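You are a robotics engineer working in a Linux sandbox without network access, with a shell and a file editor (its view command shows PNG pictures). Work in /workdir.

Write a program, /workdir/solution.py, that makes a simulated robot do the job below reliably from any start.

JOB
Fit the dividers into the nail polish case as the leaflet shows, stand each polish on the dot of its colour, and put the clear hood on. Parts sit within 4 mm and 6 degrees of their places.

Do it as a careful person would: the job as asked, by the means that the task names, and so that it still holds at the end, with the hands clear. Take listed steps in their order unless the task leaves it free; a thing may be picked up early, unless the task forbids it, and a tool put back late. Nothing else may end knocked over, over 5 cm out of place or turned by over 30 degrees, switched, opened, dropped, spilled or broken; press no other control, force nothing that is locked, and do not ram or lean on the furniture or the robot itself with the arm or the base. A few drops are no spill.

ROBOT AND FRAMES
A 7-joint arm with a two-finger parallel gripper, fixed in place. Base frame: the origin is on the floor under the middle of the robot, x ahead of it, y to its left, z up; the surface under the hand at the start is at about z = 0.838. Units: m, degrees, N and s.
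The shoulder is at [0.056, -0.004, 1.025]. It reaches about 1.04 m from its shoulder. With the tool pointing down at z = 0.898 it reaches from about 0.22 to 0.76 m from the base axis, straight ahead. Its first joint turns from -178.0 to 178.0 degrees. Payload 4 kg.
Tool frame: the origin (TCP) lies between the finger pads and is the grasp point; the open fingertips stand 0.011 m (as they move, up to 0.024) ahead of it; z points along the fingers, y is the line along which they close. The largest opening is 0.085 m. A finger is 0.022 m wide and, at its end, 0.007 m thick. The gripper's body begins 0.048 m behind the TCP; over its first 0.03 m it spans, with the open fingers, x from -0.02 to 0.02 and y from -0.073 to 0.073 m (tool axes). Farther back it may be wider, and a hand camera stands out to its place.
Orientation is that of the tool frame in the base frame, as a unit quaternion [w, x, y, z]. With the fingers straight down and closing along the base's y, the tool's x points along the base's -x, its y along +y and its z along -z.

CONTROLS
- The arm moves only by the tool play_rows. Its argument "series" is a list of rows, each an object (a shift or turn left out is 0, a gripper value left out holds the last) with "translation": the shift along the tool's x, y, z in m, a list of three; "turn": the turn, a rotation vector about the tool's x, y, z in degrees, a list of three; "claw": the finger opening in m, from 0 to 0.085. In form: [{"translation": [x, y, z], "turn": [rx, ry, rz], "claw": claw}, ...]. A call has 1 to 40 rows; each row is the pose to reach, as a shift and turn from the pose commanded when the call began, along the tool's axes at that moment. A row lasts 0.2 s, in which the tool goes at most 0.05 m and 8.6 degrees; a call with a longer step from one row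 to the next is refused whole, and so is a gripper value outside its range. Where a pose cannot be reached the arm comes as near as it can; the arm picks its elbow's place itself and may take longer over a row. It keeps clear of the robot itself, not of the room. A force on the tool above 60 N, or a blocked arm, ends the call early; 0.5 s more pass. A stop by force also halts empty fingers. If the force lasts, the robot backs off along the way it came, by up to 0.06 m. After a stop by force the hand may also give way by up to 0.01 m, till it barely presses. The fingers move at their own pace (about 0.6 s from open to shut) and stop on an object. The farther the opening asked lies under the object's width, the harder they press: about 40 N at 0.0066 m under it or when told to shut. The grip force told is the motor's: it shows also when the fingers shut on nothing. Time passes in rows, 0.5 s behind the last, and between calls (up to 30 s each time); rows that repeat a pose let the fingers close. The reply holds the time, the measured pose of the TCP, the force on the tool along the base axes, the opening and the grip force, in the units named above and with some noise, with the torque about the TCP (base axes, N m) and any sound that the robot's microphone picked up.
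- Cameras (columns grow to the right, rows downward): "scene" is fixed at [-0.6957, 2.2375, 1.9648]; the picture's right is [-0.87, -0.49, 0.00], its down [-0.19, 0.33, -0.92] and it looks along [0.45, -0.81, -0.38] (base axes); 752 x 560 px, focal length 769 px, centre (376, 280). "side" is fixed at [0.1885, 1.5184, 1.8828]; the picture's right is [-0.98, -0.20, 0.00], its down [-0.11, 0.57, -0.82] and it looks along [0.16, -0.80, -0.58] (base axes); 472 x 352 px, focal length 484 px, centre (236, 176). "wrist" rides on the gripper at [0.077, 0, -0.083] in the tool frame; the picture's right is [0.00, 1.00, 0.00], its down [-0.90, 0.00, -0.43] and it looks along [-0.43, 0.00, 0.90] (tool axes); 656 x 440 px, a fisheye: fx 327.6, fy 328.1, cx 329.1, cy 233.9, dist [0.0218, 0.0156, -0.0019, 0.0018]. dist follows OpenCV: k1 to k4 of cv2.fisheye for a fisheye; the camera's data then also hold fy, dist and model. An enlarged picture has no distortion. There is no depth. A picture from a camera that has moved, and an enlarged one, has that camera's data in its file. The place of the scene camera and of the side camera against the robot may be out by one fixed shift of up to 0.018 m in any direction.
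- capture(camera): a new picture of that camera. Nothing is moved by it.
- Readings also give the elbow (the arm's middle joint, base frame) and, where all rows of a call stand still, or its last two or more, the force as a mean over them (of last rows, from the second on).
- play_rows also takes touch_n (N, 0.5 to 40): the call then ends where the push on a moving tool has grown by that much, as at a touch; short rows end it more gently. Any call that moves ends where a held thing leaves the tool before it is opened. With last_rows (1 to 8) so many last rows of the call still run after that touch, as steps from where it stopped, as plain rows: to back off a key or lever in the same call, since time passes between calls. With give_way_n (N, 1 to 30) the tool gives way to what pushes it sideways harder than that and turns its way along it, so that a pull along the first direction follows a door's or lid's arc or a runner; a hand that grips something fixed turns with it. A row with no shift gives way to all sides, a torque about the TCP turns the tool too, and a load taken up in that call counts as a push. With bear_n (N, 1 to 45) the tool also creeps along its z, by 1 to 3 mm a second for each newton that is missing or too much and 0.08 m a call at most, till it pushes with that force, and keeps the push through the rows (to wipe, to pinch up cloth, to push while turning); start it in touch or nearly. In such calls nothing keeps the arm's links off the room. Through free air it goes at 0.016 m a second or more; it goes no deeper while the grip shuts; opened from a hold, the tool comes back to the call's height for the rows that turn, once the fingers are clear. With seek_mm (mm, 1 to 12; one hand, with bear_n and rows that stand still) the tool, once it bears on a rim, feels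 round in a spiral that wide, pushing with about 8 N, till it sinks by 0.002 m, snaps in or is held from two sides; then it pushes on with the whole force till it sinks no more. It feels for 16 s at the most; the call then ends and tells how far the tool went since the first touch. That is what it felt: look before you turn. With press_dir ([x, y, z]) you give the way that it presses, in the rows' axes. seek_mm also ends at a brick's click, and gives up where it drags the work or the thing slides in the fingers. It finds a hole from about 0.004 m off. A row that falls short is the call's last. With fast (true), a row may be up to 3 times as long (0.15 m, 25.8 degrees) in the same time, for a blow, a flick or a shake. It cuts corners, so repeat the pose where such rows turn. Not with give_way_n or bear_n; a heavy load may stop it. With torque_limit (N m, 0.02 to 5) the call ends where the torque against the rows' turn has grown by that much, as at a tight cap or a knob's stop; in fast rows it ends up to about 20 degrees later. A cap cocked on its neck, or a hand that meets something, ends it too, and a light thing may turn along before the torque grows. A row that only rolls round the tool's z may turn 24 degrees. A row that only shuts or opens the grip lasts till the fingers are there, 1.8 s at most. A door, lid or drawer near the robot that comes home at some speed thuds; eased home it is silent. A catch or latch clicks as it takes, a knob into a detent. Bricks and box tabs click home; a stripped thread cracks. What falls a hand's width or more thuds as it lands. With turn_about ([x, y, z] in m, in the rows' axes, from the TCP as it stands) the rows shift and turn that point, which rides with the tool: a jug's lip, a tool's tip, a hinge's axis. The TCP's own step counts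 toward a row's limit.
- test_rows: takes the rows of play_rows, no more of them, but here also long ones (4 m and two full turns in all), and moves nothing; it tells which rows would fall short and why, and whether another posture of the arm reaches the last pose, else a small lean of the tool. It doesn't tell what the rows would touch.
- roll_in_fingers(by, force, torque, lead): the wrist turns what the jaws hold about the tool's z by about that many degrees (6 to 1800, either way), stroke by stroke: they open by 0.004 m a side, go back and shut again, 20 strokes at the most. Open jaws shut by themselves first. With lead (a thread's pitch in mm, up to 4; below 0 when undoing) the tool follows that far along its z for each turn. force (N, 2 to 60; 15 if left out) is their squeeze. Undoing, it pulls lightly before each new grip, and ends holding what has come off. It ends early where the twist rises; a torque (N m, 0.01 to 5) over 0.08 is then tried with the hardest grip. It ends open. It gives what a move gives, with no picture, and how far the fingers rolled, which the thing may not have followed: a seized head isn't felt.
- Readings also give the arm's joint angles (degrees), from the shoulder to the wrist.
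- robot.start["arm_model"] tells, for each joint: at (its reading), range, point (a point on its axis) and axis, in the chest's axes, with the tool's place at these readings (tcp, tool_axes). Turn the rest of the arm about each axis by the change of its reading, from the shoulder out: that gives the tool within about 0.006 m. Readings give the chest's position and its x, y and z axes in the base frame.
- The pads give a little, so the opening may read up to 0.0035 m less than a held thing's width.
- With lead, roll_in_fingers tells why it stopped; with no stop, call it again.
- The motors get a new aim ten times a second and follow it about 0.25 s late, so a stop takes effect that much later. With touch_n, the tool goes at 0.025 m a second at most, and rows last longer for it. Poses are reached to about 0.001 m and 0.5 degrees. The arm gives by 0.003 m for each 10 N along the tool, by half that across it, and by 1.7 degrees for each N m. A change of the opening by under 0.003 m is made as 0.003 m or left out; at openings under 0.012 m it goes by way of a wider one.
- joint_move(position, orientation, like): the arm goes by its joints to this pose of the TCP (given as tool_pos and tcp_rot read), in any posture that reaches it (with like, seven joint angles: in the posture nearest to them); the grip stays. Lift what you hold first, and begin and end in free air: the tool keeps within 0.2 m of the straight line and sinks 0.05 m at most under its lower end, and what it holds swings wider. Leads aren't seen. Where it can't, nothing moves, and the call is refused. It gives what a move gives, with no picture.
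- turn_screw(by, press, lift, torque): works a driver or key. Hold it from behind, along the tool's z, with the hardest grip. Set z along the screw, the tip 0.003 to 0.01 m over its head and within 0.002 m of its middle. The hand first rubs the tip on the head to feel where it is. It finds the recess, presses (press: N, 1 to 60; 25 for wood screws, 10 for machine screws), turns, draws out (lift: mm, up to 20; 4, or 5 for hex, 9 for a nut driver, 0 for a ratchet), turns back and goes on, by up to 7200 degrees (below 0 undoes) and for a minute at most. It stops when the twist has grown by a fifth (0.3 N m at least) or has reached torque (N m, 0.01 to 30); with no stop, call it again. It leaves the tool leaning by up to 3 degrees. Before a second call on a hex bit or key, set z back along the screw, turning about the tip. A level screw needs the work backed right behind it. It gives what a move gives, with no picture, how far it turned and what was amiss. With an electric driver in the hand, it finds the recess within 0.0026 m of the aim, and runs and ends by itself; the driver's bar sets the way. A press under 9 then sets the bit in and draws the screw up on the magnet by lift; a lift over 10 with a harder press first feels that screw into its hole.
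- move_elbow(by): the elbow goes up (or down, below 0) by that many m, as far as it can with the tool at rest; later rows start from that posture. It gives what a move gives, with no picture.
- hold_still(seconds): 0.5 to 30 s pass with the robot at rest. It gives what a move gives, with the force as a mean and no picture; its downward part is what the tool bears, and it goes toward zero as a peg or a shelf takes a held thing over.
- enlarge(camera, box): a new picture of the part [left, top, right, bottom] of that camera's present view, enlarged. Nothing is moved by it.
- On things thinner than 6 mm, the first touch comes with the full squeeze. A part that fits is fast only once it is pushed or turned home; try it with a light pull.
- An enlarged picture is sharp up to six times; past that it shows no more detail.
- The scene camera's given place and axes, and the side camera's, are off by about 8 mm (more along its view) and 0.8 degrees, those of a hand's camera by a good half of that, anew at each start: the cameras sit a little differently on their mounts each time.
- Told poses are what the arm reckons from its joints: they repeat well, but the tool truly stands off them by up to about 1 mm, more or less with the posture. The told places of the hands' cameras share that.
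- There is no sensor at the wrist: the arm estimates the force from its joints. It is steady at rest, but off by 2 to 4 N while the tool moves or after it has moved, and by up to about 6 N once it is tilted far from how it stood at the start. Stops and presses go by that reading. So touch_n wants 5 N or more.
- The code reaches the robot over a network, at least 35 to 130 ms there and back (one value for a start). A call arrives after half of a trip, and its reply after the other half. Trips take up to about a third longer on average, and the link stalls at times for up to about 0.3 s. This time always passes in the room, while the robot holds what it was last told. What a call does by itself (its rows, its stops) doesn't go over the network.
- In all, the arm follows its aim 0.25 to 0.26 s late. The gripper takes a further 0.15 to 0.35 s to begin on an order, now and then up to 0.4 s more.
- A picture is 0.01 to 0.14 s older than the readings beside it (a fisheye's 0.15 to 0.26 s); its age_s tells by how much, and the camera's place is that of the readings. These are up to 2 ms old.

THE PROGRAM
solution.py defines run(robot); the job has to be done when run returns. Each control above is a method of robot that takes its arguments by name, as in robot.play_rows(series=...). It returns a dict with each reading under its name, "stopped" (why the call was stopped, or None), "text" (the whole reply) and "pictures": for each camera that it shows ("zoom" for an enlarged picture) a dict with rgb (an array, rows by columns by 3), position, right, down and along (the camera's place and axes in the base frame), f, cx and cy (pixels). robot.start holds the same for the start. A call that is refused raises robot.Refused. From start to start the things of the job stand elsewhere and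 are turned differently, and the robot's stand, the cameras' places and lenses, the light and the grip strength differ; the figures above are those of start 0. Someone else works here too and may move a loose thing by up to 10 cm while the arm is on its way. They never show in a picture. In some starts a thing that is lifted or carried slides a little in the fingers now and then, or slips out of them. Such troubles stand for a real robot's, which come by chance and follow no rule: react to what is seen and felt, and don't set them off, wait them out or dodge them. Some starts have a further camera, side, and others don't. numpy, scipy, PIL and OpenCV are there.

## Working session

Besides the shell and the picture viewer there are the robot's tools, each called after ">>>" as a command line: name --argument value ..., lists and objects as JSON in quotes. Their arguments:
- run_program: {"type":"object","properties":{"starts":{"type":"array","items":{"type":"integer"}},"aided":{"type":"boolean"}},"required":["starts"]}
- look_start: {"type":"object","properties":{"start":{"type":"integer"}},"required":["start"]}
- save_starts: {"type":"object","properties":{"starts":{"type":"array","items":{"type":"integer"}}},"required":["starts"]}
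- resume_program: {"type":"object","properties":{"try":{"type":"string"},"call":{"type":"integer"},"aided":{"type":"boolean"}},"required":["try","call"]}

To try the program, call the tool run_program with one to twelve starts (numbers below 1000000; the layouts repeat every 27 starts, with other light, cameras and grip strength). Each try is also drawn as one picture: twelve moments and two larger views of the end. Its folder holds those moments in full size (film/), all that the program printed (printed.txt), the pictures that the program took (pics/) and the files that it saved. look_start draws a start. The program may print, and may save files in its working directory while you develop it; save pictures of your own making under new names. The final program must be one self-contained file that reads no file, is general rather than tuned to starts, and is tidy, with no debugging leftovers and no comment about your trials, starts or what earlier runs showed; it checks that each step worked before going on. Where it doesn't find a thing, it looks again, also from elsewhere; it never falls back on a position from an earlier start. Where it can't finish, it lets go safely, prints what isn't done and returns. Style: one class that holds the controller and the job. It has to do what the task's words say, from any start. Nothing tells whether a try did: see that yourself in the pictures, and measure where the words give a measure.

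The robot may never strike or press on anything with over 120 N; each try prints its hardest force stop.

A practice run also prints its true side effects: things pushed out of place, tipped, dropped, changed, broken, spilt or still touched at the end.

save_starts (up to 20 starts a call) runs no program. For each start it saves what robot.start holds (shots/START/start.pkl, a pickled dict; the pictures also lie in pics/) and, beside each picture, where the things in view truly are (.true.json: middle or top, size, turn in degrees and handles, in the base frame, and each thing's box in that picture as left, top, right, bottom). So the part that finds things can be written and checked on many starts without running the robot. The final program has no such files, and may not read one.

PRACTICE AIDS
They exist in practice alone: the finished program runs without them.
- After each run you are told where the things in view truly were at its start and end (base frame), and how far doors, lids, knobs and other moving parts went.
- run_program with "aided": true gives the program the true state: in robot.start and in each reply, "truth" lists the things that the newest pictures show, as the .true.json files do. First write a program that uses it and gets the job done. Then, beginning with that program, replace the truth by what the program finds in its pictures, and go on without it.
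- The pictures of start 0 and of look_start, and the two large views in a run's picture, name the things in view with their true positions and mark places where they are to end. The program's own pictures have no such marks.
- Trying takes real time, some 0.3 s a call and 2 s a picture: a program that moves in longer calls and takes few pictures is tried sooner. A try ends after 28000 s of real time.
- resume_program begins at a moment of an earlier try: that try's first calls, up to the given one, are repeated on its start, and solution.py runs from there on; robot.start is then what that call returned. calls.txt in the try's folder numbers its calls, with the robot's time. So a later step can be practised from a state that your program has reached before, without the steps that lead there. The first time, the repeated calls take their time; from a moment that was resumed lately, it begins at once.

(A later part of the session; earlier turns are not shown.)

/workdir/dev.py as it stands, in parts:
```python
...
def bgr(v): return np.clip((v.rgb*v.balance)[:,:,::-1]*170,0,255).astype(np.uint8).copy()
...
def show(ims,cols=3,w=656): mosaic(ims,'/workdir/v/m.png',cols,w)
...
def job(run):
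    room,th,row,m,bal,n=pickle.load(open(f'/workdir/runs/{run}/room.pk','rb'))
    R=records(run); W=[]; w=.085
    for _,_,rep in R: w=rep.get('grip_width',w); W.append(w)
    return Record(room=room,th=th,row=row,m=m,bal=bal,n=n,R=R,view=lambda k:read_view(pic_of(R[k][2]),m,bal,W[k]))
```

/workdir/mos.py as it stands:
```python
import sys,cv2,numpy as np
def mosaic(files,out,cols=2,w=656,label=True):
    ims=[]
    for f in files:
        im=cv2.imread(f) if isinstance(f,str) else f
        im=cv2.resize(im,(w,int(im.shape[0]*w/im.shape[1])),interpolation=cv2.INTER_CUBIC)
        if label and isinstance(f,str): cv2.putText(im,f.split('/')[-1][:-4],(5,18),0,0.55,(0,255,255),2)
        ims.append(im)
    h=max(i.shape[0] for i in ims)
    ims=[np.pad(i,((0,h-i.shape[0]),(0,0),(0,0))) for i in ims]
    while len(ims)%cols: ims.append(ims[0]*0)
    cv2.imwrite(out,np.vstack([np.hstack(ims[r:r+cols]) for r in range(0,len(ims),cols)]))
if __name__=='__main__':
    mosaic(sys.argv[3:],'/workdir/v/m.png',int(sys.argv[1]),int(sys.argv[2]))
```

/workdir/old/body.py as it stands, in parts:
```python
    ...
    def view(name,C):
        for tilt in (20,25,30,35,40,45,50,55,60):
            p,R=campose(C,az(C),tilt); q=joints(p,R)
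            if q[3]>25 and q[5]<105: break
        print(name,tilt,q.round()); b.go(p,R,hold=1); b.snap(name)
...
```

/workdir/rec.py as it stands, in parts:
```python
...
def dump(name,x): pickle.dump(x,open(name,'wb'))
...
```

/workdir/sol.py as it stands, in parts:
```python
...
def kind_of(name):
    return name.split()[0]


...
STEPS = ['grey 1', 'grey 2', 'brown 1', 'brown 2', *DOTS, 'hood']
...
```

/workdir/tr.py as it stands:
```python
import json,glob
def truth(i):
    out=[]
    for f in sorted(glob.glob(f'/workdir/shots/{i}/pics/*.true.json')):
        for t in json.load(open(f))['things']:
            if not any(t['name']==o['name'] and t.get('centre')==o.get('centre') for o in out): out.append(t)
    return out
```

```bash
cd /workdir && sed -n 1,330p src/f_robot.py
```

```text
# ------------------------------------------------------------------ the controller and the job

STEPS = ['grey 1', 'grey 2', 'brown 1', 'brown 2', *DOTS, 'hood']
EYE_HEIGHT = 1.27
# Where the camera goes for a survey: along the row, and away from the robot.
SURVEY = [[(x, -0.13) for x in np.linspace(-0.42, 0.42, 7)], [(x, 0.07) for x in np.linspace(0.42, -0.42, 7)]]
# Views of the case that tell the camera's error: the hand's yaw and lean, the distance, the place in the picture.
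CHECKS = [(0, 20, 0.44, 15, -28), (0, 20, 0.44, 15, 28), (-90, 0, 0.25, 12, 18), (-90, 10, 0.28, 18, -8),
          (0, 15, 0.28, 18, -22), (0, 15, 0.26, 14, 22), (90, 10, 0.28, 18, 8), (90, 0, 0.25, 12, -18)]
# Shifts in mm along a part's axes, and turns in degrees, that are tried when a part doesn't go in.
FEELERS = [(0, 0, 0), (-1.2, 0, 0), (1.2, 0, 0), (0, 1.4, 0), (0, -1.4, 0), (0, 0, 1.2), (0, 0, -1.2), (-2.4, 0, 0), (2.4, 0, 0)]


class Fitter:
    """Drives the robot through the job. A step that fails raises RuntimeError."""

    def __init__(self, robot):
        self.robot = robot
        self.lens = robot.start['pictures']['wrist']
        self.mount, self.balance = np.zeros(6), np.full(3, 1 / 170)
        self.things, self.seated, self.held = {}, {}, None
        self.row = self.room = self.way_out = None
        self.take(robot.start)
        self.aimed = self.tool

    # -------------------------------------------------------------- moving

    def take(self, reply):
        w, x, y, z = reply['tcp_rot']
        self.tool = pose(reply['tool_pos'], Rotation.from_quat([x, y, z, w]).as_matrix())
        self.opening, self.joints = reply['grip_width'], np.array(reply['joint angles'])
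        self.last = reply  #D
        return reply.get('stopped')

    def play(self, poses, claw=None, **options):
        """Go through the poses; gives why the arm stopped early, if it did."""
        while poses:
            rows = []
            for target in poses[:40]:
                change = np.linalg.inv(self.aimed) @ target
                turn = np.degrees(turn_of(change[:3, :3]))
                rows.append({'translation': change[:3, 3].tolist(), 'turn': turn.tolist()})
                if claw is not None:
                    rows[-1]['claw'] = float(claw)
                if np.linalg.norm(turn) > 150:
                    break
            stop = self.take(self.robot.play_rows(series=rows, **options))
            if self.held and self.opening < self.held.width - 0.0035:
                name, self.held, self.aimed = self.held.name, None, self.tool
                note('LOST', name, self.tool, stop)  #D
                raise RuntimeError(f'the {name} part slipped out of the fingers')
            miss = change_between(target, self.tool)
            near = np.linalg.norm(miss[:3]) < 0.006 and np.linalg.norm(miss[3:]) < np.radians(3)
            self.aimed = nudged(target, 0.25 * miss) if near and not stop else self.tool
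            note('   play', len(rows), (target[:3, 3] * 1e3).round(1), 'err', ((self.tool[:3, 3] - target[:3, 3]) * 1e3).round(1), np.degrees(np.linalg.norm(miss[3:])).round(1), 'F', self.last['contact_force'], 'w', self.opening, self.last['grip_force'], 'q', self.joints.round().astype(int), stop or '', self.last.get('sound', ''))  #D
            if stop or not near:
                return stop or 'the arm fell short'
            poses = poses[len(rows):]
        return None

    def move(self, poses, claw=None, **options):
        stop = self.play(poses + poses[-1:], claw, **options)
        if stop:
            raise RuntimeError(stop)

    def glide(self, target, step=0.02, claw=None, **options):
        self.move(straight(self.aimed, target, step), claw, **options)

    def set_fingers(self, opening):
        self.play([self.aimed] * 3, max(opening, 0.0))

    def try_travel(self, target, claw=None):
        """Go to a pose through free space; tells whether there was a way."""
        if np.linalg.norm(change_between(self.aimed, target) * [1, 1, 1, 0.15, 0.15, 0.15]) < 0.015:
            self.glide(target, 0.01, claw)
            return True
        balls = hand_balls(max(self.opening, claw or 0.0))
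        if self.held:
            carried = thing_balls(self.held.name)
            balls = np.vstack([balls, np.column_stack([carry(self.held.frame, carried[:, :3]), carried[:, 3]])])
        ease, path = plan_route(self.room, self.things, self.aimed, target, balls)
        note('  route', ease, len(path))  #D
        if ease > 0.1:
            self.move(path, claw)
        return ease > 0.1

    def travel(self, target, claw=None):
        if not self.try_travel(target, claw):
            raise RuntimeError('there is no clear way')

    def straighten(self):
        """In free air, bring the elbow back over the wrist, where the plans expect it."""
        if abs(self.joints[2]) > 35:
            x, y, z, w = Rotation.from_matrix(self.tool[:3, :3]).as_quat()
            try:
                self.take(self.robot.joint_move(position=self.tool[:3, 3].tolist(), orientation=[w, x, y, z],
                                                like=joints_for(self.tool).tolist()))
            except self.robot.Refused:
                self.take(self.robot.move_elbow(by=0.3))
                note('   refused')  #D
            note('   straighten', self.joints.round())  #D
            self.aimed = self.tool

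    def rise_over(self, place):
        """Bring the camera to a place high over the counter, if the arm reaches it."""
        tools = [tool for tool in (eye_pose(level(place, EYE_HEIGHT), 0, lean) for lean in range(20, 55, 5)) if slack(tool) > 8]
        if not tools:
            return False
        try:
            arrived = self.try_travel(tools[0], None if self.held else OPEN)
        except RuntimeError as trouble:
            note('rise_over', trouble)  #D
            if 'body' not in str(trouble) and 'fell short' not in str(trouble):
                raise
            return False
        if arrived:
            self.straighten()
        return arrived

    # -------------------------------------------------------------- seeing

    def look(self):
        return read_view(self.robot.capture(camera='wrist')['pictures']['wrist'], self.mount, self.balance, self.opening)

    def zoom(self, points):
        eye, lens = nudged(self.tool @ pose(CAMERA, CAMERA_AXES), self.mount), self.lens
        pixels = project(Record(place=eye[:3, 3], axes=eye[:3, :3], fx=lens['f'], fy=lens['fy'], cx=lens['cx'],
                                cy=lens['cy'], dist=np.array(lens['dist'])), points)
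        size = np.array(lens['rgb'].shape[1::-1])
        low = np.clip(pixels.min(0) - 6, 0, size - 60)
        high = np.clip(pixels.max(0) + 6, low + 60, size)
        reply = self.robot.enlarge(camera='wrist', box=[int(v) for v in (*low, *high)])
        return read_view(reply['pictures']['zoom'], self.mount, self.balance, self.opening)

    def look_for_case(self, place, reach):
        """Look down from a place, set the colours by the pale counter, and give the best (score, pose) of the case."""
        if not self.rise_over(place):
            return 0.0, None, None
        view = self.look()
        colours = view.rgb.reshape(-1, 3)
        view.balance = self.balance = np.float32(1 / np.median(colours[colours.min(1) > 90], 0))
        return *find_case([view], place + 0.1 * unit(place - SHOULDER), reach)[0], view

    def find_work(self):
        """Find the case, and learn from it how the camera sits on the hand."""
        angles = np.linspace(0, -azimuth(self.tool[:3, 3]), 20)
        self.move([flat_pose(0, 0, 0, angle) @ self.aimed for angle in angles], OPEN)
        self.glide(pose(level(self.tool[:3, 3], EYE_HEIGHT - 0.09), self.tool[:3, :3]), 0.04)
        self.glide(nudged(self.aimed, [0, 0, 0, 0, 0, np.radians(self.joints[6])]))
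        for angle in np.radians([0, 45, -45, 90, -90]):
            score, case, _ = self.look_for_case(SHOULDER + 0.42 * heading(angle), 0.35)
            note('case', np.degrees(angle), score, case)  #D
            if score > 0.5:
                break
        else:
            raise RuntimeError('the case is not in sight')
        score, case, overview = self.look_for_case(case[:3, 3] - 0.1 * unit(level(case[:3, 3] - SHOULDER, 0)), 0.15)
        if score < 0.5:
            raise RuntimeError('the case is not where it was seen')
        views = []
        for yaw, lean, distance, up, side in CHECKS:
            axes = hand_axes(azimuth(case[:3, 3] - SHOULDER) + np.radians(yaw), np.radians(lean))
            ray = axes @ Rotation.from_euler('yx', [up, side], degrees=True).apply(CAMERA_AXES[:, 2])
            tool = pose(case[:3, 3] - distance * ray - axes @ CAMERA, axes)
            if slack(tool) > 3:
                self.move(swung(self.aimed, tool))
                views.append(self.zoom(carry(case, bounds('case'))))
        self.glide(shifted(self.aimed, 0.14 * UP), 0.04)
        found = calibrate(views, case, self.mount)
        if found is None:
            raise RuntimeError('the views of the case disagree')
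        self.mount, self.things['case'] = found
        aim(overview, self.mount)
        self.row = find_row([overview], found[1])
        note('mount', (self.mount[:3] * 1e3).round(2), np.degrees(self.mount[3:]).round(2), found[1], 'row', self.row)  #D

    def inspect(self, spot, reach):
        """Enlarged views of a spot from several sides."""
        x, y, _ = carry(np.linalg.inv(self.row), spot)
        eyes = np.clip([[x - 0.09, y - 0.1, 0], [x + 0.09, y - 0.1, 0], [x, y + 0.03, 0]], [-0.5, -0.22, 0], [0.5, 0.07, 0])
        box = level(spot, FLOOR) + corners((-reach, reach), (-reach, reach), (0, 0.05))
        return [self.zoom(box) for eye in carry(self.row, eyes) if self.rise_over(eye)]

    def on_counter(self, frame):
        x, y, _ = carry(np.linalg.inv(self.row), frame[:3, 3])
        return abs(x) < 0.62 and -0.36 < y < 0.3

    def find_bottle(self, views, colour):
        found = [item for item in find_polish(views, colour, self.row[:3, 3], 0.6, self.things) if self.on_counter(item[1])]
        for score, frame in found[:6]:
            note('candidate', colour, score, frame)  #D
            if score > 0.05 and (score < 0.3 or colour == 'white'):
                spot = carry(frame, 0.03 * UP)
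                close = self.inspect(spot, 0.06)
                score, frame = polish_at(close, colour, carry(frame, MIDDLE), COUNTER + 0.004) if close else (0.0, None)
                note('  inspected', score, frame)  #D
            if score > 0.15:
                self.things[colour] = settled(colour, frame)
                return

    def find_near(self, name, spot):
        """Look closely for a part that may lie any way round near a spot; tells whether it is there."""
        close = self.inspect(spot, 0.1)
        score, frame = find_fallen(close, kind_of(name), spot, 0.09, self.things) if close else (0.0, None)
        note('near', name, spot.round(3), score, frame)  #D
        if score > 0.18:
            self.things[name] = settled(kind_of(name), frame)
        return score > 0.18

    def find_stray(self, views, name):
        """Look for a part that is not where such parts rest: wherever the views hint at it, in the case and in the rack."""
        found = [find_fallen(nearest_views(views, centre, 5), kind_of(name), centre, 0.2, self.things)
                 for centre in carry(self.row, corners((-0.3, 0.0, 0.3), (-0.06,), (0.0,))) if nearest_views(views, centre, 5)]
        note('stray', name, [(round(float(score), 2), frame[:3, 3].round(3)) for score, frame in found])  #D
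        score, frame = max(found, key=lambda item: item[0])
        spots = [carry(frame, MIDDLE)] * int(score > 0.08) + [self.things['case'][:3, 3], carry(self.row, np.array([0.17, 0.0, 0.0]))]
        any(self.find_near(name, spot) for spot in spots)

    def find_spare_dividers(self, views, kind):
        missing = [name for name in (f'{kind} 1', f'{kind} 2') if name not in self.things]
        if missing:
            centre = carry(self.row, np.array([0.22, 0.0, 0.0]))
            found = [(score, frame) for score, frame in find_dividers(views, kind, centre, 0.25, 8)
                     if all(distance_to(name, place, frame[:3, 3] + 0.02 * UP) > 0.01 for name, place in self.things.items())]
            note(kind, [round(float(score), 2) for score, _ in found])  #D
            frames = [frame for score, frame in found[:len(missing)] if score > 0.3]
            self.things.update(zip(missing, sorted(frames, key=lambda frame: np.linalg.norm(frame[:3, 3] - self.row[:3, 3]))))

    def survey(self):
        """Look over the counter: where each part is, and which space is free."""
        views = []
        for eyes in SURVEY:
            views += [self.look() for x, y in eyes if self.rise_over(carry(self.row, np.array([x, y, 0.0])))]
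            if self.room is None:
                self.row = find_row(views, self.things['case'])
        mark_ground(views, self.row)
        if self.room is not None:
            self.search_case()
            self.review()
        self.things = {name: frame for name, frame in self.things.items() if name == 'case' or name in self.seated}
        if 'hood' not in self.seated:
            score, hood = find_hood(views, self.row[:3, 3], 0.55)[0]
            note('hood', score, hood)  #D
            if score > 0.26:
                self.things['hood'] = hood
        for kind in LENGTH:
            self.find_spare_dividers(views, kind)
        for colour in DOTS:
            if colour not in self.things:
                self.find_bottle(views, colour)
        for name in [name for name in STEPS[:-1] if name not in self.things][:2]:
            self.find_stray(views, name)
        if self.room is None:
            self.room = new_room(self.row)
            self.room.fixed = {f'rack {name}': self.things[name] for name in STEPS[:4] if name in self.things}
        self.room.fixed = {name: frame for name, frame in self.room.fixed.items() if kind_of(name) == 'rack'}
        carve(self.room, views, self.things)
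        dump('room.pk', (self.room, self.things, self.row, self.mount, self.balance, Rec.n))  #D

    def measure(self, views, name):
        """The pose of a resting part, if the views show it about where it should be."""
        kind, frame = kind_of(name), self.things[name]
        fitted, support = fit(views, frame, cues_of(kind), doubt_about(name, frame))
        colour = contrast(views, fitted, polish_outline, name) if name in DOTS else 1.0
        note('again', name, support, colour, change_text(frame, fitted), fitted)  #D
        pale = name == 'white' and distance_to('case', self.things['case'], carry(frame, MIDDLE)) < 0.025
        least = 0.55 if kind in LENGTH and not has_fallen(name, frame) else 0.32
        return fitted if support > least and colour > (0.05 if pale else 0.22) else None

    def find_again(self, name):
        """Measure a resting part from where the hand is now."""
        fitted = self.measure([self.zoom(carry(self.things[name], bounds(name, 0.012)))], name)
        if fitted is None:
            raise RuntimeError(f'the {name} part is not where it should be')
        self.things[name] = fitted
        return fitted

    def set_case(self, frame):
        self.things['case'] = frame
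        self.things.update({name: frame @ seat for name, seat in self.seated.items()})

    def uncovered(self, view):
        return hidden(view, {self.held.name: self.tool @ self.held.frame}) if self.held and self.held.name != 'hood' else view

    def find_case_again(self, least=0.35):
        """The case as it is seen from where the hand is now, if it is still about where it was."""
        frame = self.things['case']
        view = hidden(self.uncovered(self.zoom(carry(frame, bounds('case')))),
                      {name: self.things[name] for name in self.seated if name != 'hood'})
        fitted, support = fit([view], frame, cues_of('case'), [1.5, 1.5, 0.01, 0.01, 0.01, 1])
        note('case again', support, change_text(frame, fitted), fitted)  #D
        upright = tilt_of(self.tool) > 145
        if support < least - 0.08 * (not upright) or np.linalg.norm(fitted[:3, 3] - frame[:3, 3]) > 0.0035:
            return None
        if upright:
            self.set_case(fitted)
        return fitted

    def search_case(self):
        """Find the case anew from high above."""
        place = self.things['case'][:3, 3]
        for side in (0.0, 0.1, -0.1):
            if self.rise_over(place - 0.1 * self.row[:3, 1] + side * self.row[:3, 0]):
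                score, frame = find_case([self.uncovered(self.look())], place, 0.16, self.seated)[0]
                note('search case', score, frame)  #D
                if score > 0.2:
                    self.set_case(frame)
                    if self.find_case_again() is not None:
                        return
        raise RuntimeError('the case is not in sight')

    def review(self):
        """Look at the parts in the case from two sides, and strike those that are not in their places off the list."""
        views, place = [], self.things['case'][:3, 3]
        for side in (-0.07, 0.07):
            tool = eye_pose(level(place - 0.04 * self.row[:3, 1] + side * self.row[:3, 0], 1.17), 0, 20)
            self.travel(tool, OPEN)
            views.append(self.zoom(carry(self.things['case'], bounds('hood', 0.005))))
        if self.find_case_again(0.5) is None:
            self.search_case()
        for name in [name for name in self.seated if name in DOTS]:
            frame = self.measure([hidden(view, self.in_front(view, name)) for view in views], name)
            self.check_seat(name, self.things['case'], frame)

    def in_front(self, view, name):
        """The case's other bottles that stand nearer to the camera."""
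        distances = {other: np.linalg.norm(self.things[other][:3, 3] - view.place) for other in self.seated if other in DOTS}
        return {other: self.things[other] for other, distance in distances.items() if distance < distances[name]}
```

```bash
cd /workdir && sed -n 330,570p src/f_robot.py; cat t49.py dev.py drop.py x1.py x2.py rec.py
```

```text
        return {other: self.things[other] for other, distance in distances.items() if distance < distances[name]}

    def find_in_hand(self):
        held = self.held
        frame = self.tool @ held.frame
        fitted, score = find_held(self.zoom(carry(frame, bounds(held.name, 0.012))), held.name, frame, held.width)
        note('in hand', held.name, score, change_text(self.tool, fitted @ np.linalg.inv(frame) @ self.tool), fitted)  #D
        if score < 0.25:
            raise RuntimeError(f'the {held.name} part is not in the fingers as it should be')
        held.frame = np.linalg.inv(self.tool) @ fitted

    # -------------------------------------------------------------- handling

    def note_bump(self):
        """Remember that the fingertips met something here."""
        for side in (-1, 1):
            tip = [0, side * (self.opening / 2 + 0.004), reach_of_tips(self.opening), 0, 0, 0]
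            self.room.fixed[f'bump {len(self.room.fixed)}'] = nudged(self.tool, tip)
        note('BUMP', self.tool)  #D

    def shove(self, name):
        """Slide a fallen divider to where the fingers can get at it."""
        plan = plan_shove(self.room, self.things, name)
        if plan is None:
            raise RuntimeError(f'the fingers cannot get at the {name} part')
        note('SHOVE', name, plan.start, plan.shift.round(3), plan.ease)  #D
        self.travel(shifted(plan.start, 0.09 * UP), 0.0)
        self.glide(shifted(plan.start, 0.05 * UP), 0.01)
        if self.play(straight(self.aimed, shifted(plan.start, -0.001 * UP), 0.005), touch_n=7):
            self.note_bump()
        elif self.play(straight(self.aimed, shifted(self.aimed, plan.shift), 0.005), touch_n=10):
            self.note_bump()
        spot = carry(self.things.pop(name), MIDDLE) + level(self.tool[:3, 3] - plan.start[:3, 3], 0.0)
        self.glide(shifted(self.aimed, -0.004 * unit(plan.shift)))
        self.glide(shifted(self.aimed, 0.09 * UP), 0.01)
        self.find_near(name, spot)

    def pick(self, plan):
        """Take a part and lift it; tells whether the plan still held when the part was seen from close by."""
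        name, width, hold, rise = plan.name, plan.grasp.width, plan.pick @ plan.grasp.tool, plan.rise
        self.travel(shifted(self.things[name] @ hold, rise), width + 0.04)
        frame = self.find_again(name)
        target = frame @ hold
        if ease_of(self.room, self.things, name, frame, target[None], rise[None], width)[0] < min(0.45, plan.ease - 0.1):
            return False
        self.way_out = shifted(target, rise)
        self.glide(shifted(target, 0.8 * rise), 0.01, width + SPARE)
        if self.play(straight(self.aimed, nudged(target, [0, 0, plan.grasp.dip, 0, 0, 0]), 0.005), touch_n=8):
            if change_between(self.tool, target)[2] > 0.0015:
                self.note_bump()
                self.glide(self.way_out, 0.01)
                self.way_out = None
                return False
        self.set_fingers(width - 0.008)
        if not max(width - 0.005, 0.002) < self.opening < width + 0.003:
            self.set_fingers(width + SPARE)
            raise RuntimeError(f'the fingers missed the {name} part')
        slip = change_between(self.tool, target) * [1, 0, 1, 0, 1, 0]
        self.held = Record(name=name, width=width, origin=frame, frame=nudged(np.eye(4), slip) @ np.linalg.inv(plan.grasp.tool))
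        del self.things[name]
        self.seated.pop(name, None)
        self.glide(shifted(self.aimed, 0.015 * unit(rise) + 0.005 * UP), 0.005)
        self.glide(self.way_out, 0.015)
        self.way_out = None
        return True

    def holding_over(self, goal, height):
        return shifted(goal, height * UP) @ np.linalg.inv(self.held.frame)

    def best_turn(self, goal):
        """The goal, turned so that the hand has the most room there with the part as it is held; or None."""
        grasp = Record(tool=np.linalg.inv(self.held.frame), width=self.held.width)
        options = best_turns(self.room, self.things, self.held.name, goal, [grasp])
        return options[0].turn if options else None

    def lower(self, goal):
        """Lower the held part toward the goal till it touches; gives how high over it it stopped."""
        self.play(straight(self.aimed, self.holding_over(goal, -0.007), 0.002), touch_n=7)
        height = (self.tool @ self.held.frame)[2, 3] - goal[2, 3]
        note('lowered', height)  #D
        return height

    def let_go(self, frame):
        name, width = self.held.name, self.held.width
        self.things[name], self.held = frame, None
        self.set_fingers(width + SPARE)
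        self.glide(shifted(self.aimed, 0.03 * UP), 0.01)
        self.glide(shifted(self.aimed, (rise_of(name) - 0.03) * UP), 0.02, width + (SPARE if name in DOTS else 0.04))

    def put_aside(self, goals):
        """Set the held part down on the counter, at the first of the goals where the hand has room."""
        name = self.held.name
        for goal in goals:
            turn = self.best_turn(goal)
            if turn is None or not self.try_travel(self.holding_over(goal @ turn, rise_of(name))):
                continue
            self.find_in_hand()
            self.glide(self.holding_over(goal @ turn, 0.8 * rise_of(name)), 0.01)
            self.glide(self.holding_over(goal @ turn, 0.015), 0.005, touch_n=8)
            if self.lower(goal @ turn) < 0.008:
                self.let_go(goal)
                return self.find_again(name)
            self.glide(self.holding_over(goal @ turn, rise_of(name)), 0.01)
        raise RuntimeError(f'there is no place for the {name} part')

    def line_up(self):
        """Bring the held part over its seat, by fresh pictures of the case and of the part; gives the seat's pose."""
        name, searched = self.held.name, False
        for _ in range(5):
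            turn = self.best_turn(self.things['case'] @ seat_of(name))
            if turn is None:
                break
            self.travel(self.holding_over(self.things['case'] @ seat_of(name) @ turn, rise_of(name)))
            self.find_in_hand()
            hand_hides_case = searched and tilt_of(self.tool) < 145
            if not hand_hides_case and self.find_case_again(0.35 if searched else 0.55) is None:
                self.search_case()
                searched = True
                continue
            goal = self.things['case'] @ seat_of(name) @ turn
            miss = change_between(self.aimed, self.holding_over(goal, rise_of(name)))
            if np.linalg.norm(miss[:3]) < 0.004 and np.linalg.norm(miss[3:]) < np.radians(3):
                return goal
        raise RuntimeError(f'the {name} part cannot be brought over its place')

    def put_in(self):
        name, blocked = self.held.name, 0
        for _ in FEELERS:
            x, y, turn = FEELERS[blocked]
            goal = nudged(self.line_up(), [x / 1000, y / 1000, 0, 0, 0, np.radians(turn)])
            self.glide(self.holding_over(goal, 0.93 * rise_of(name)), 0.01)
            self.play(straight(self.aimed, self.holding_over(goal, WALL + 0.006), 0.005), touch_n=8)
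            height = self.lower(goal)
            if -0.0055 < height < 0.012:
                break
            blocked += height > 0
            self.glide(self.holding_over(goal, rise_of(name)), 0.01)
        else:
            raise RuntimeError(f'the {name} part does not go in')
        self.let_go(self.things['case'] @ seat_of(name))
        self.seated[name] = seat_of(name)
        case = self.find_case_again()
        if case is None:
            self.search_case()
            case = self.things['case']
        self.check_seat(name, case, self.find_again(name))

    def check_seat(self, name, case, frame):
        """Strike a part off the list if it is not seen close enough to its place in the case."""
        miss = 1.0 if frame is None else np.linalg.norm(change_between(case @ seat_of(name), frame)[:3])
        note('SEAT', name, miss * 1e3)  #D
        if miss > 0.003:
            del self.seated[name]
            self.things[name] = self.things[name] if frame is None else frame

    def next_move(self, name):
        """The plan that seats a part, or that first moves it, or a part in its way, to a better place."""
        seat = self.things['case'] @ seat_of(name)
        plan = plan_way(self.room, self.things, name, seat)
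        distances = {other: distance_to(other, frame, self.things[name][:3, 3] + 0.015 * UP) for other, frame in self.things.items()
                     if other not in (name, 'case', *self.seated) and kind_of(other) not in LENGTH}
        for other in sorted(distances, key=distances.get):
            if ease_in(plan) > 0.7 or distances[other] > 0.1:
                break
            rest = {key: frame for key, frame in self.things.items() if key != other}
            if ease_in(plan_way(self.room, rest, name, seat)) > ease_in(plan) + 0.25:
                aside = plan_way(self.room, self.things, other, None)
                plan = aside if ease_in(aside) > ease_in(plan) + 0.1 else plan
        if plan:
            plan.seats = plan.goal is seat
            note('PLAN', plan.name, 'seat' if plan.seats else plan.goal, plan_text(plan, self.things), plan.rise.round(3))  #D
        return plan

    def do_step(self, name):
        for _ in range(10):
            if name not in self.things:
                raise RuntimeError(f'the {name} part is not in sight')
            if name in self.seated:
                return
            plan = self.next_move(name)
            if plan is None and has_fallen(name, self.things[name]):
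                self.shove(name)
            elif plan is None:
                raise RuntimeError(f'the hand has no room to take the {name} part')
            elif self.pick(plan):
                self.put_in() if plan.seats else self.put_aside([plan.goal])
        raise RuntimeError(f'the {name} part could not be fitted')

    def back_off(self):
        """After trouble: draw the hand out, and set down what the fingers still hold."""
        above = shifted(self.aimed, np.clip(1.02 - self.aimed[2, 3], 0.0, 0.09) * UP)
        self.play(straight(self.aimed, above if self.way_out is None else self.way_out, 0.01))
        self.way_out = None
        if self.held:
            name = self.held.name
            goals = resting_places(self.room, {**self.things, name: self.held.origin}, name)
            self.put_aside([self.held.origin] + [goal for goal, _ in goals])

    def give_up(self):
        """Leave the hand empty and clear. A part that finds no place is set down on whatever is under it."""
        with suppress(RuntimeError, self.robot.Refused):
            self.back_off()
        if self.held:
            with suppress(RuntimeError, self.robot.Refused):
                self.play(straight(self.aimed, pose(level(self.aimed[:3, 3], COUNTER), self.aimed[:3, :3]), 0.004), touch_n=6)
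                self.let_go(self.tool @ self.held.frame)

    def assemble(self):
        if self.row is None:
            self.find_work()
        self.survey()
        for name in STEPS[:-1]:
            self.do_step(name)
        self.review()
        for name in STEPS:
            self.do_step(name)

    def work(self):
        """Do the job; after trouble, look afresh and go on, as long as that leads anywhere."""
        setbacks, most_done = 0, 0
        while setbacks < 4:
            try:
                if setbacks:
                    self.back_off()
                self.assemble()
                print('The case is assembled.')
                return
            except (RuntimeError, self.robot.Refused) as trouble:
                print(f'Trouble: {trouble}')
                note('TROUBLE', trouble)  #D
                self.look()  #D
                setbacks = 1 if len(self.seated) > most_done else setbacks + 1
                most_done = max(most_done, len(self.seated))
        self.give_up()
        print('Not done:', ', '.join(name for name in STEPS if name not in self.seated) or 'the last check')


def run(robot):
    Fitter(robot).work()
from dev import *
cases=[('019_start81',123,'grey'),('019_start82',172,'grey'),('019_start82',178,'brown'),('019_start84',132,'grey'),('019_start86',185,'grey'),('019_start87',135,'brown'),('019_start88',140,'brown')]
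exec(open('rec.py').read().split('class Rec')[0])
for run,n,kind in cases:
    J=job(run); L=open(f'runs/{run}/log.txt').read().splitlines()
    T=eval([l for l in L if l.startswith(f'[{n}] INSPECT')][0].split('INSPECT ')[1]); c=np.array(T['centre'])
    things,seated=pickle.load(open(f'runs/{run}/end.pk','rb'))
    Z=[J.view(k) for k in range(n+1,len(J.R)) if J.R[k][0]=='enlarge'][:3]
    room=J.room; room.row=J.row; room.fixed={f'rack {k}':J.th[k] for k in STEPS[:4]}
    name=[k for k in STEPS[:4] if k not in things and kind_of(k)==kind][0]
    s,f=find_fallen(Z,kind,c+.02,.09,things); things[name]=settled(kind,f); t=time.time()
    print(run,name,'%.2f'%s,((carry(f,MIDDLE)-c)*1e3).round(1),'tilt %.0f/%d'%(tilt_of(f),T['tilt']),end=' -> ')
    seat=things['case']@seat_of(name)
    for _ in range(4):
        p=plan_way(room,things,name,seat)
        if p is None:
            p=plan_shove(room,things,name); print('shove',p and (p.shift.round(3),round(p.ease,2)),end='; ')
            if p is None: break
            things[name]=shifted(things[name],p.shift*.9); continue
        print(p.name,'seat' if p.goal is seat else p.goal[:3,3].round(3),plan_text(p,things),'x%.0f'%(carry(p.grasp.tool,.02*UP)[0]*1e3),end='; ')
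        if p.goal is seat: break
        things[p.name]=p.goal
    print('t %.0f'%(time.time()-t),flush=True)
import pickle,glob,os,sys,time
import numpy as np, cv2
src=''.join(open(f).read() for f in sorted(glob.glob('/workdir/src/*.py')))
open('/workdir/sol.py','w').write(src)
sys.path.insert(0,'/workdir')
from sol import *
import sol
def oldview(f,mount=np.zeros(6),bal=np.ones(3)/170):
    d=pickle.load(open(f,'rb')); v=read_view(d['pic'],mount,bal,d['w']); v.truth=d['truth']; return v
def bgr(v): return np.clip((v.rgb*v.balance)[:,:,::-1]*170,0,255).astype(np.uint8).copy()
def draw(im,v,frame,outline,col=(0,255,255),k=1):
    _,px,t,n=edge_probe(v,frame,outline)
    for p,tt in zip(px,t): cv2.line(im,tuple((((p-tt*.7+.5)*k-.5)*16).astype(int)),tuple((((p+tt*.7+.5)*k-.5)*16).astype(int)),col,1,cv2.LINE_AA,4)
    return im
from mos import mosaic
def show(ims,cols=3,w=656): mosaic(ims,'/workdir/v/m.png',cols,w)
def g8(a,lo=0,hi=1): return cv2.cvtColor((np.clip((a-lo)/(hi-lo),0,1)*255).astype(np.uint8),cv2.COLOR_GRAY2BGR)
def lv(f,mount=None):
    d=pickle.load(open(f,'rb')); v=read_view(d['pic'],d['mount'] if mount is None else mount,d['bal'],d['w']); v.truth=d['truth']; v.d=d; return v
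def fmt(f): return '%s yaw %.2f tilt %s'%((f[:3,3]*1e3).round(2),np.degrees(azimuth(f[:3,0])),np.degrees(np.cross(UP,f[:3,2])[:2]).round(2))
def big(v,k=1.5): return cv2.resize(bgr(v),None,fx=k,fy=k,interpolation=cv2.INTER_CUBIC)
def tframe(t,z=None): return flat_pose(*t['centre'][:2],t['foot_top_z'][0] if z is None else z,np.radians(t['yaw']))
def tget(v,name): return [t for t in v.truth if t['name']==name]
def records(run):
    out=[]
    with open(f'/workdir/runs/{run}/rec.pk','rb') as f:
        while True:
            try: out.append(pickle.load(f))
            except EOFError: return out
def pic_of(rep):
    p=dict(list(rep['pictures'].values())[0]); p['rgb']=cv2.imdecode(p['rgb'],1); return p
def views_of(run,mount=np.zeros(6),bal=np.ones(3)/170,lo=1,hi=9999):
    V={}; w=.085
    for n,(name,kw,rep) in enumerate(records(run)):
        w=rep.get('grip_width',w)
        if name in('capture','enlarge') and lo<=n<=hi: V[n]=read_view(pic_of(rep),mount,bal,w)
    return V
from tr import truth
LAY=list(range(27))
def data(i):
    run=[r for r in ('013','012','011','010') if os.path.exists(f'/workdir/runs/{r}_start{i}/cal.pk') and (r,i)!=('013',6)][0]+f'_start{i}'
    m,bal,case,row,n=pickle.load(open(f'/workdir/runs/{run}/cal.pk','rb'))
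    V=list(views_of(run,m,bal,lo=n).values())
    T={}
    for t in truth(i): T.setdefault(t['name'],[]).append(t)
    return Record(case=case,row=row,S=[v for v in V if v.dist is not None],Z=[v for v in V if v.dist is None],T=T,run=run,m=m,bal=bal)
def axis_err(f,t):
    c=f[:3,3]+.036*f[:3,2]; return '%s tilt %.0f/%d'%(((c-t['centre'])*1e3).round(1),tilt_of(f),t['tilt'])
def roomim(room,things,k=3):
    solid=room.gaps<0; h=np.where(solid.any(0),room.heights[len(room.heights)-1-np.argmax(solid[::-1],0)],COUNTER)
    im=cv2.applyColorMap((ramp(h,COUNTER,1.16)*255).astype(np.uint8),cv2.COLORMAP_TURBO)
    im[room.board&~solid.any(0)]=(80,140,180); im[room.counter&~room.board&~solid.any(0)]=(90,90,90)
    im=cv2.resize(im,None,fx=k,fy=k,interpolation=cv2.INTER_NEAREST)
    for n,f in things.items():
        p=grid_index(room.grid,carry(f,bounds(n)))*k+k/2
        cv2.polylines(im,[cv2.convexHull(p.astype(np.int32))],True,(255,255,255),1)
    return im[::-1]
np.set_printoptions(suppress=True,linewidth=200)
def job(run):
    room,th,row,m,bal,n=pickle.load(open(f'/workdir/runs/{run}/room.pk','rb'))
    R=records(run); W=[]; w=.085
    for _,_,rep in R: w=rep.get('grip_width',w); W.append(w)
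    return Record(room=room,th=th,row=row,m=m,bal=bal,n=n,R=R,view=lambda k:read_view(pic_of(R[k][2]),m,bal,W[k]))


import zlib
class DropRec(Rec):
    fuse=None
    def play_rows(s,**kw):
        rows=kw['series']; hit=s.fuse is not None and s.fuse<len(rows)
        if hit:
            rows=[dict(r) for r in rows[:s.fuse+4]]
            for r in rows[s.fuse:]: r['claw']=min(.085,s.width+.012)
            kw={**kw,'series':rows}; s.fuse=None
        elif s.fuse is not None: s.fuse-=len(rows)
        rep=s.r.play_rows(**kw); Rec.n+=1; s.save('play_rows',kw,rep)
        return {**rep,'grip_width':0.0} if hit else rep
class Dropper(Fitter):
    drops={}
    def set_fingers(self,opening):
        Fitter.set_fingers(self,opening)
        n=getattr(self,'picking',None)
        if n in self.drops and opening<self.pw:
            self.robot.fuse=self.drops.pop(n); self.robot.width=self.pw; note('FUSE',n,self.robot.fuse)
    def pick(self,plan):
        self.picking,self.pw=plan.name,plan.grasp.width
        try: return Fitter.pick(self,plan)
        finally: self.picking=None
def rng_of(robot): return np.random.default_rng(zlib.crc32(robot.start['pictures']['wrist']['rgb'].tobytes()))
def run(robot):
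    np.set_printoptions(suppress=True,linewidth=200)
    rng=rng_of(robot); F=Dropper(DropRec(robot)); F.find_work(); F.survey()
    k=rng.integers(0,4); names=[STEPS[k]]+([STEPS[k+2]] if k<2 else [])
    F.drops={n:int(rng.integers(2,22)) for n in names}; spots=[]
    for n in STEPS[:4]:
        if not F.drops: break
        try: F.do_step(n)
        except RuntimeError as e:
            note('TROUBLE',e); spots.append(F.tool[:3,3]); F.back_off()
    note('SURVEY')
    for eyes in SURVEY:
        for x,y in eyes:
            if F.rise_over(carry(F.row,np.array([x,y,0.]))): F.look()
    F.rise_over(carry(F.row,np.array([.15,-.1,0.])))
    T=[t for t in F.robot.capture(camera='wrist')['truth'] if 'divider' in t['name'] and 'board' not in t['name']]
    for t in T:
        if t['tilt']>3 or min(abs(t['centre'][2]-z) for z in (.863,.867))>.002:
            note('INSPECT',t); c=level(t['centre'],.85)
            x, y, _ = carry(np.linalg.inv(F.row), c)
            for eye in carry(F.row,np.clip([[x - 0.09, y - 0.1, 0], [x + 0.09, y - 0.1, 0], [x, y + 0.03, 0]], [-0.5, -0.22, 0], [0.5, 0.07, 0])):
                if F.rise_over(eye): F.zoom(c+corners((-.085,.085),(-.085,.085),(0,.04)))
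    dump('end.pk',(F.things,F.seated))
def run(robot):
    np.set_printoptions(suppress=True,linewidth=200)
    rng=rng_of(robot); F=Dropper(DropRec(robot))
    names=list(rng.choice(list(DOTS),3,replace=False))
    F.drops={str(n):int(rng.integers(6,34)) for n in names}; F.drops['hood']=int(rng.integers(6,30))
    F.work()


# ---- development only
import pickle, time
_log = None
def fmt(f): return '%s yaw %.1f tilt %s'%((f[:3,3]*1e3).round(1),np.degrees(azimuth(f[:3,0])),np.degrees(np.cross(UP,f[:3,2])[:2]).round(1))
def note(*a):
    global _log
    if _log is None: _log=open('log.txt','w')
    print('[%d]'%Rec.n,*[fmt(x) if isinstance(x,np.ndarray) and x.shape==(4,4) else round(float(x),4) if isinstance(x,(float,np.floating)) else x for x in a],file=_log,flush=True)
def change_text(a,b):
    c=change_between(a,b); return 'd%s r%s'%((c[:3]*1e3).round(1),np.degrees(c[3:]).round(1))
def plan_text(p,th):
    t=th[p.name]@p.pick@p.grasp.tool; g=p.goal@p.put@p.grasp.tool
    ti=lambda t:np.degrees(np.arccos(min(1,-t[2,2])))
    return 'm%.1f e%.2f w%d lean %d>%d q7 %d>%d'%(p.merit,p.ease,p.grasp.width*1e3,round(ti(t)),round(ti(g)),joints_for(t)[6],joints_for(g)[6])
def dump(name,x): pickle.dump(x,open(name,'wb'))
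class Rec:
    n=0
    def __init__(s,robot):
        s.r=robot; s.start=robot.start; s.Refused=robot.Refused; s.f=open('rec.pk','wb'); s.save('start',{},robot.start)
    def save(s,name,kw,rep):
        rep=dict(rep)
        if rep.get('pictures'):
            rep['pictures']={k:{**p,'rgb':cv2.imencode('.png',p['rgb'])[1]} for k,p in rep['pictures'].items() if k in('wrist','zoom')}
        pickle.dump((name,kw,rep),s.f); s.f.flush()
    def __getattr__(s,name):
        def call(**kw):
            rep=getattr(s.r,name)(**kw); Rec.n+=1; s.save(name,kw,rep); return rep
        return call
def run(robot):  # dev
    np.set_printoptions(suppress=True,linewidth=200)
    Fitter(Rec(robot)).work()
```

```bash
cd /workdir && export OMP_NUM_THREADS=1 && time python3 t49.py; cat t48.py
```

```text
019_start81 grey 1 0.10 [-8.5  2.1 24.5] tilt 162/7 -> shove (array([-0.109,  0.016,  0.   ]), 1.0); shove (array([ 0.109, -0.016, -0.   ]), 1.0); shove (array([-0.109,  0.016,  0.   ]), 1.0); shove (array([ 0.109, -0.016, -0.   ]), 1.0); t 32
019_start82 grey 2 0.47 [1.1 0.4 0.4] tilt 93/90 -> grey 2 [0.401 0.133 0.919] m28.5 e0.34 w34 lean 4>0 q7 13>20 x0; grey 2 seat m14.9 e0.85 w4 lean 90>0 q7 -84>-84 x0; t 3
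019_start82 brown 1 0.45 [1.4 0.2 0.1] tilt 30/32 -> shove None; t 9
019_start84 grey 1 0.49 [ 0.5 -0.4  1.9] tilt 93/90 -> shove (array([0.071, 0.084, 0.   ]), 1.0); grey 1 [0.573 0.138 0.926] m18.8 e0.33 w34 lean 0>0 q7 4>124 x20; grey 1 seat m14.9 e0.85 w4 lean 90>0 q7 -81>82 x0; t 16
019_start86 grey 1 0.47 [0.3 0.6 0.5] tilt 92/91 -> grey 1 [ 0.5   -0.313  0.927] m25.7 e0.34 w34 lean 16>0 q7 44>134 x30; grey 1 seat m14.9 e0.85 w4 lean 90>0 q7 85>84 x0; t 3
019_start87 brown 1 0.20 [ 0.7 -1.  -3.2] tilt 37/31 -> shove (array([-0.074, -0.081,  0.   ]), 1.0); brown 1 seat m18.3 e0.89 w4 lean 42>20 q7 66>4 x1; t 11
019_start88 brown 1 0.20 [-12.6  -1.1  -3.1] tilt 171/10 -> shove (array([-0.11 , -0.006,  0.   ]), 1.0); shove (array([ 0.11 ,  0.006, -0.   ]), 1.0); shove (array([-0.11 , -0.006,  0.   ]), 1.0); shove (array([ 0.11 ,  0.006, -0.   ]), 1.0); t 67
from dev import *
ims=[]
for s,name in ((110,'orange'),(117,'teal'),(118,'green'),(110,'white'),(110,'pink'),(110,'red'),(117,'white'),(118,'white'),(108,'grey')):
    J=job(f'021_start{s}'); L=open(f'runs/021_start{s}/log.txt').read().splitlines()
    n=int([l for l in L if 'LOST' in l][-1][1:].split(']')[0])
    T=[t for _,_,r in J.R for t in r.get('truth',[]) if t['name']==(f'{name} nail polish' if name!='grey' else 'long grey divider')]
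    T=T[-1] if name!='grey' else [t for t in T if t['tilt']>20][-1]; c=np.array(T['centre'])
    ks=[k for k in range(n+1,len(J.R)) if J.R[k][0]=='enlarge'][:4]; Z=[J.view(k) for k in ks[:3]]
    case=J.th['case']; t=time.time()
    sc,f=find_fallen(Z,name,case[:3,3],.09,{k:v for k,v in J.th.items()})
    print(s,name,'%.2f'%sc,((carry(f,(.036 if name!='grey' else .017)*UP)-c)*1e3).round(1),'tilt %.0f/%d'%(tilt_of(f),T['tilt']),'t %.1f'%(time.time()-t),end=' cells ')
    if name!='grey':
        for cell in DOTS:
            g,sup=fit(Z,case@seat_of(cell),cues_of(name),[3,3,.05,.01,.01,.01]); print('%.2f/%.2f'%(sup,contrast(Z,g,polish_outline,name)),end=' ')
    print()
    ims+=[draw(bgr(v),v,f,outline_of(name)) for v in Z[1:2]]
show(ims,5,390)
real	2m33.821s
user	2m33.262s
sys	0m0.520s
```

```bash
cd /workdir && export OMP_NUM_THREADS=1 && cat > t50.py <<'EOF'
from dev import *
cases=[('019_start81',123,'grey'),('019_start82',172,'grey'),('019_start82',178,'brown'),('019_start84',132,'grey'),('019_start86',185,'grey'),('019_start87',135,'brown'),('019_start88',140,'brown')]
D=[]
for run,n,kind in cases:
    J=job(run); L=open(f'runs/{run}/log.txt').read().splitlines()
    T=eval([l for l in L if l.startswith(f'[{n}] INSPECT')][0].split('INSPECT ')[1]); c=np.array(T['centre'])
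    things,seated=pickle.load(open(f'runs/{run}/end.pk','rb'))
    Z=[J.view(k) for k in range(n+1,len(J.R)) if J.R[k][0]=='enlarge'][:3]
    room=J.room; room.row=J.row; room.fixed={f'rack {k}':J.th[k] for k in STEPS[:4]}
    name=[k for k in STEPS[:4] if k not in things and kind_of(k)==kind][0]
    D.append(Record(run=run,kind=kind,name=name,T=T,c=c,things=things,Z=Z,room=room)); print(run,T)
pickle.dump(D,open('v/strays.pk','wb'))
show([bgr(d.Z[k]) for d in D for k in (0,2)],5,390)
EOF
python3 t50.py
```

```text
019_start81 {'name': 'long grey divider', 'centre': [0.558, -0.233, 0.87], 'size': [0.133, 0.004, 0.034], 'yaw': -8.0, 'tilt': 7, 'foot_top_z': [0.846, 0.895]}
019_start82 {'name': 'long grey divider', 'centre': [0.531, 0.285, 0.86], 'size': [0.133, 0.004, 0.034], 'yaw': 48.0, 'tilt': 90, 'foot_top_z': [0.858, 0.862]}
019_start82 {'name': 'short brown divider', 'centre': [0.469, 0.338, 0.853], 'size': [0.115, 0.004, 0.034], 'yaw': 54.0, 'tilt': 32, 'foot_top_z': [0.838, 0.869]}
019_start84 {'name': 'long grey divider', 'centre': [0.416, 0.342, 0.84], 'size': [0.133, 0.004, 0.034], 'yaw': 50.0, 'tilt': 90, 'foot_top_z': [0.838, 0.842]}
019_start86 {'name': 'long grey divider', 'centre': [0.526, 0.038, 0.87], 'size': [0.133, 0.004, 0.034], 'yaw': 69.0, 'tilt': 91, 'foot_top_z': [0.85, 0.891]}
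019_start87 {'name': 'short brown divider', 'centre': [0.61, 0.223, 0.87], 'size': [0.115, 0.004, 0.034], 'yaw': 48.0, 'tilt': 31, 'foot_top_z': [0.855, 0.886]}
019_start88 {'name': 'short brown divider', 'centre': [0.501, -0.17, 0.865], 'size': [0.115, 0.004, 0.034], 'yaw': 3.0, 'tilt': 10, 'foot_top_z': [0.838, 0.892]}
```

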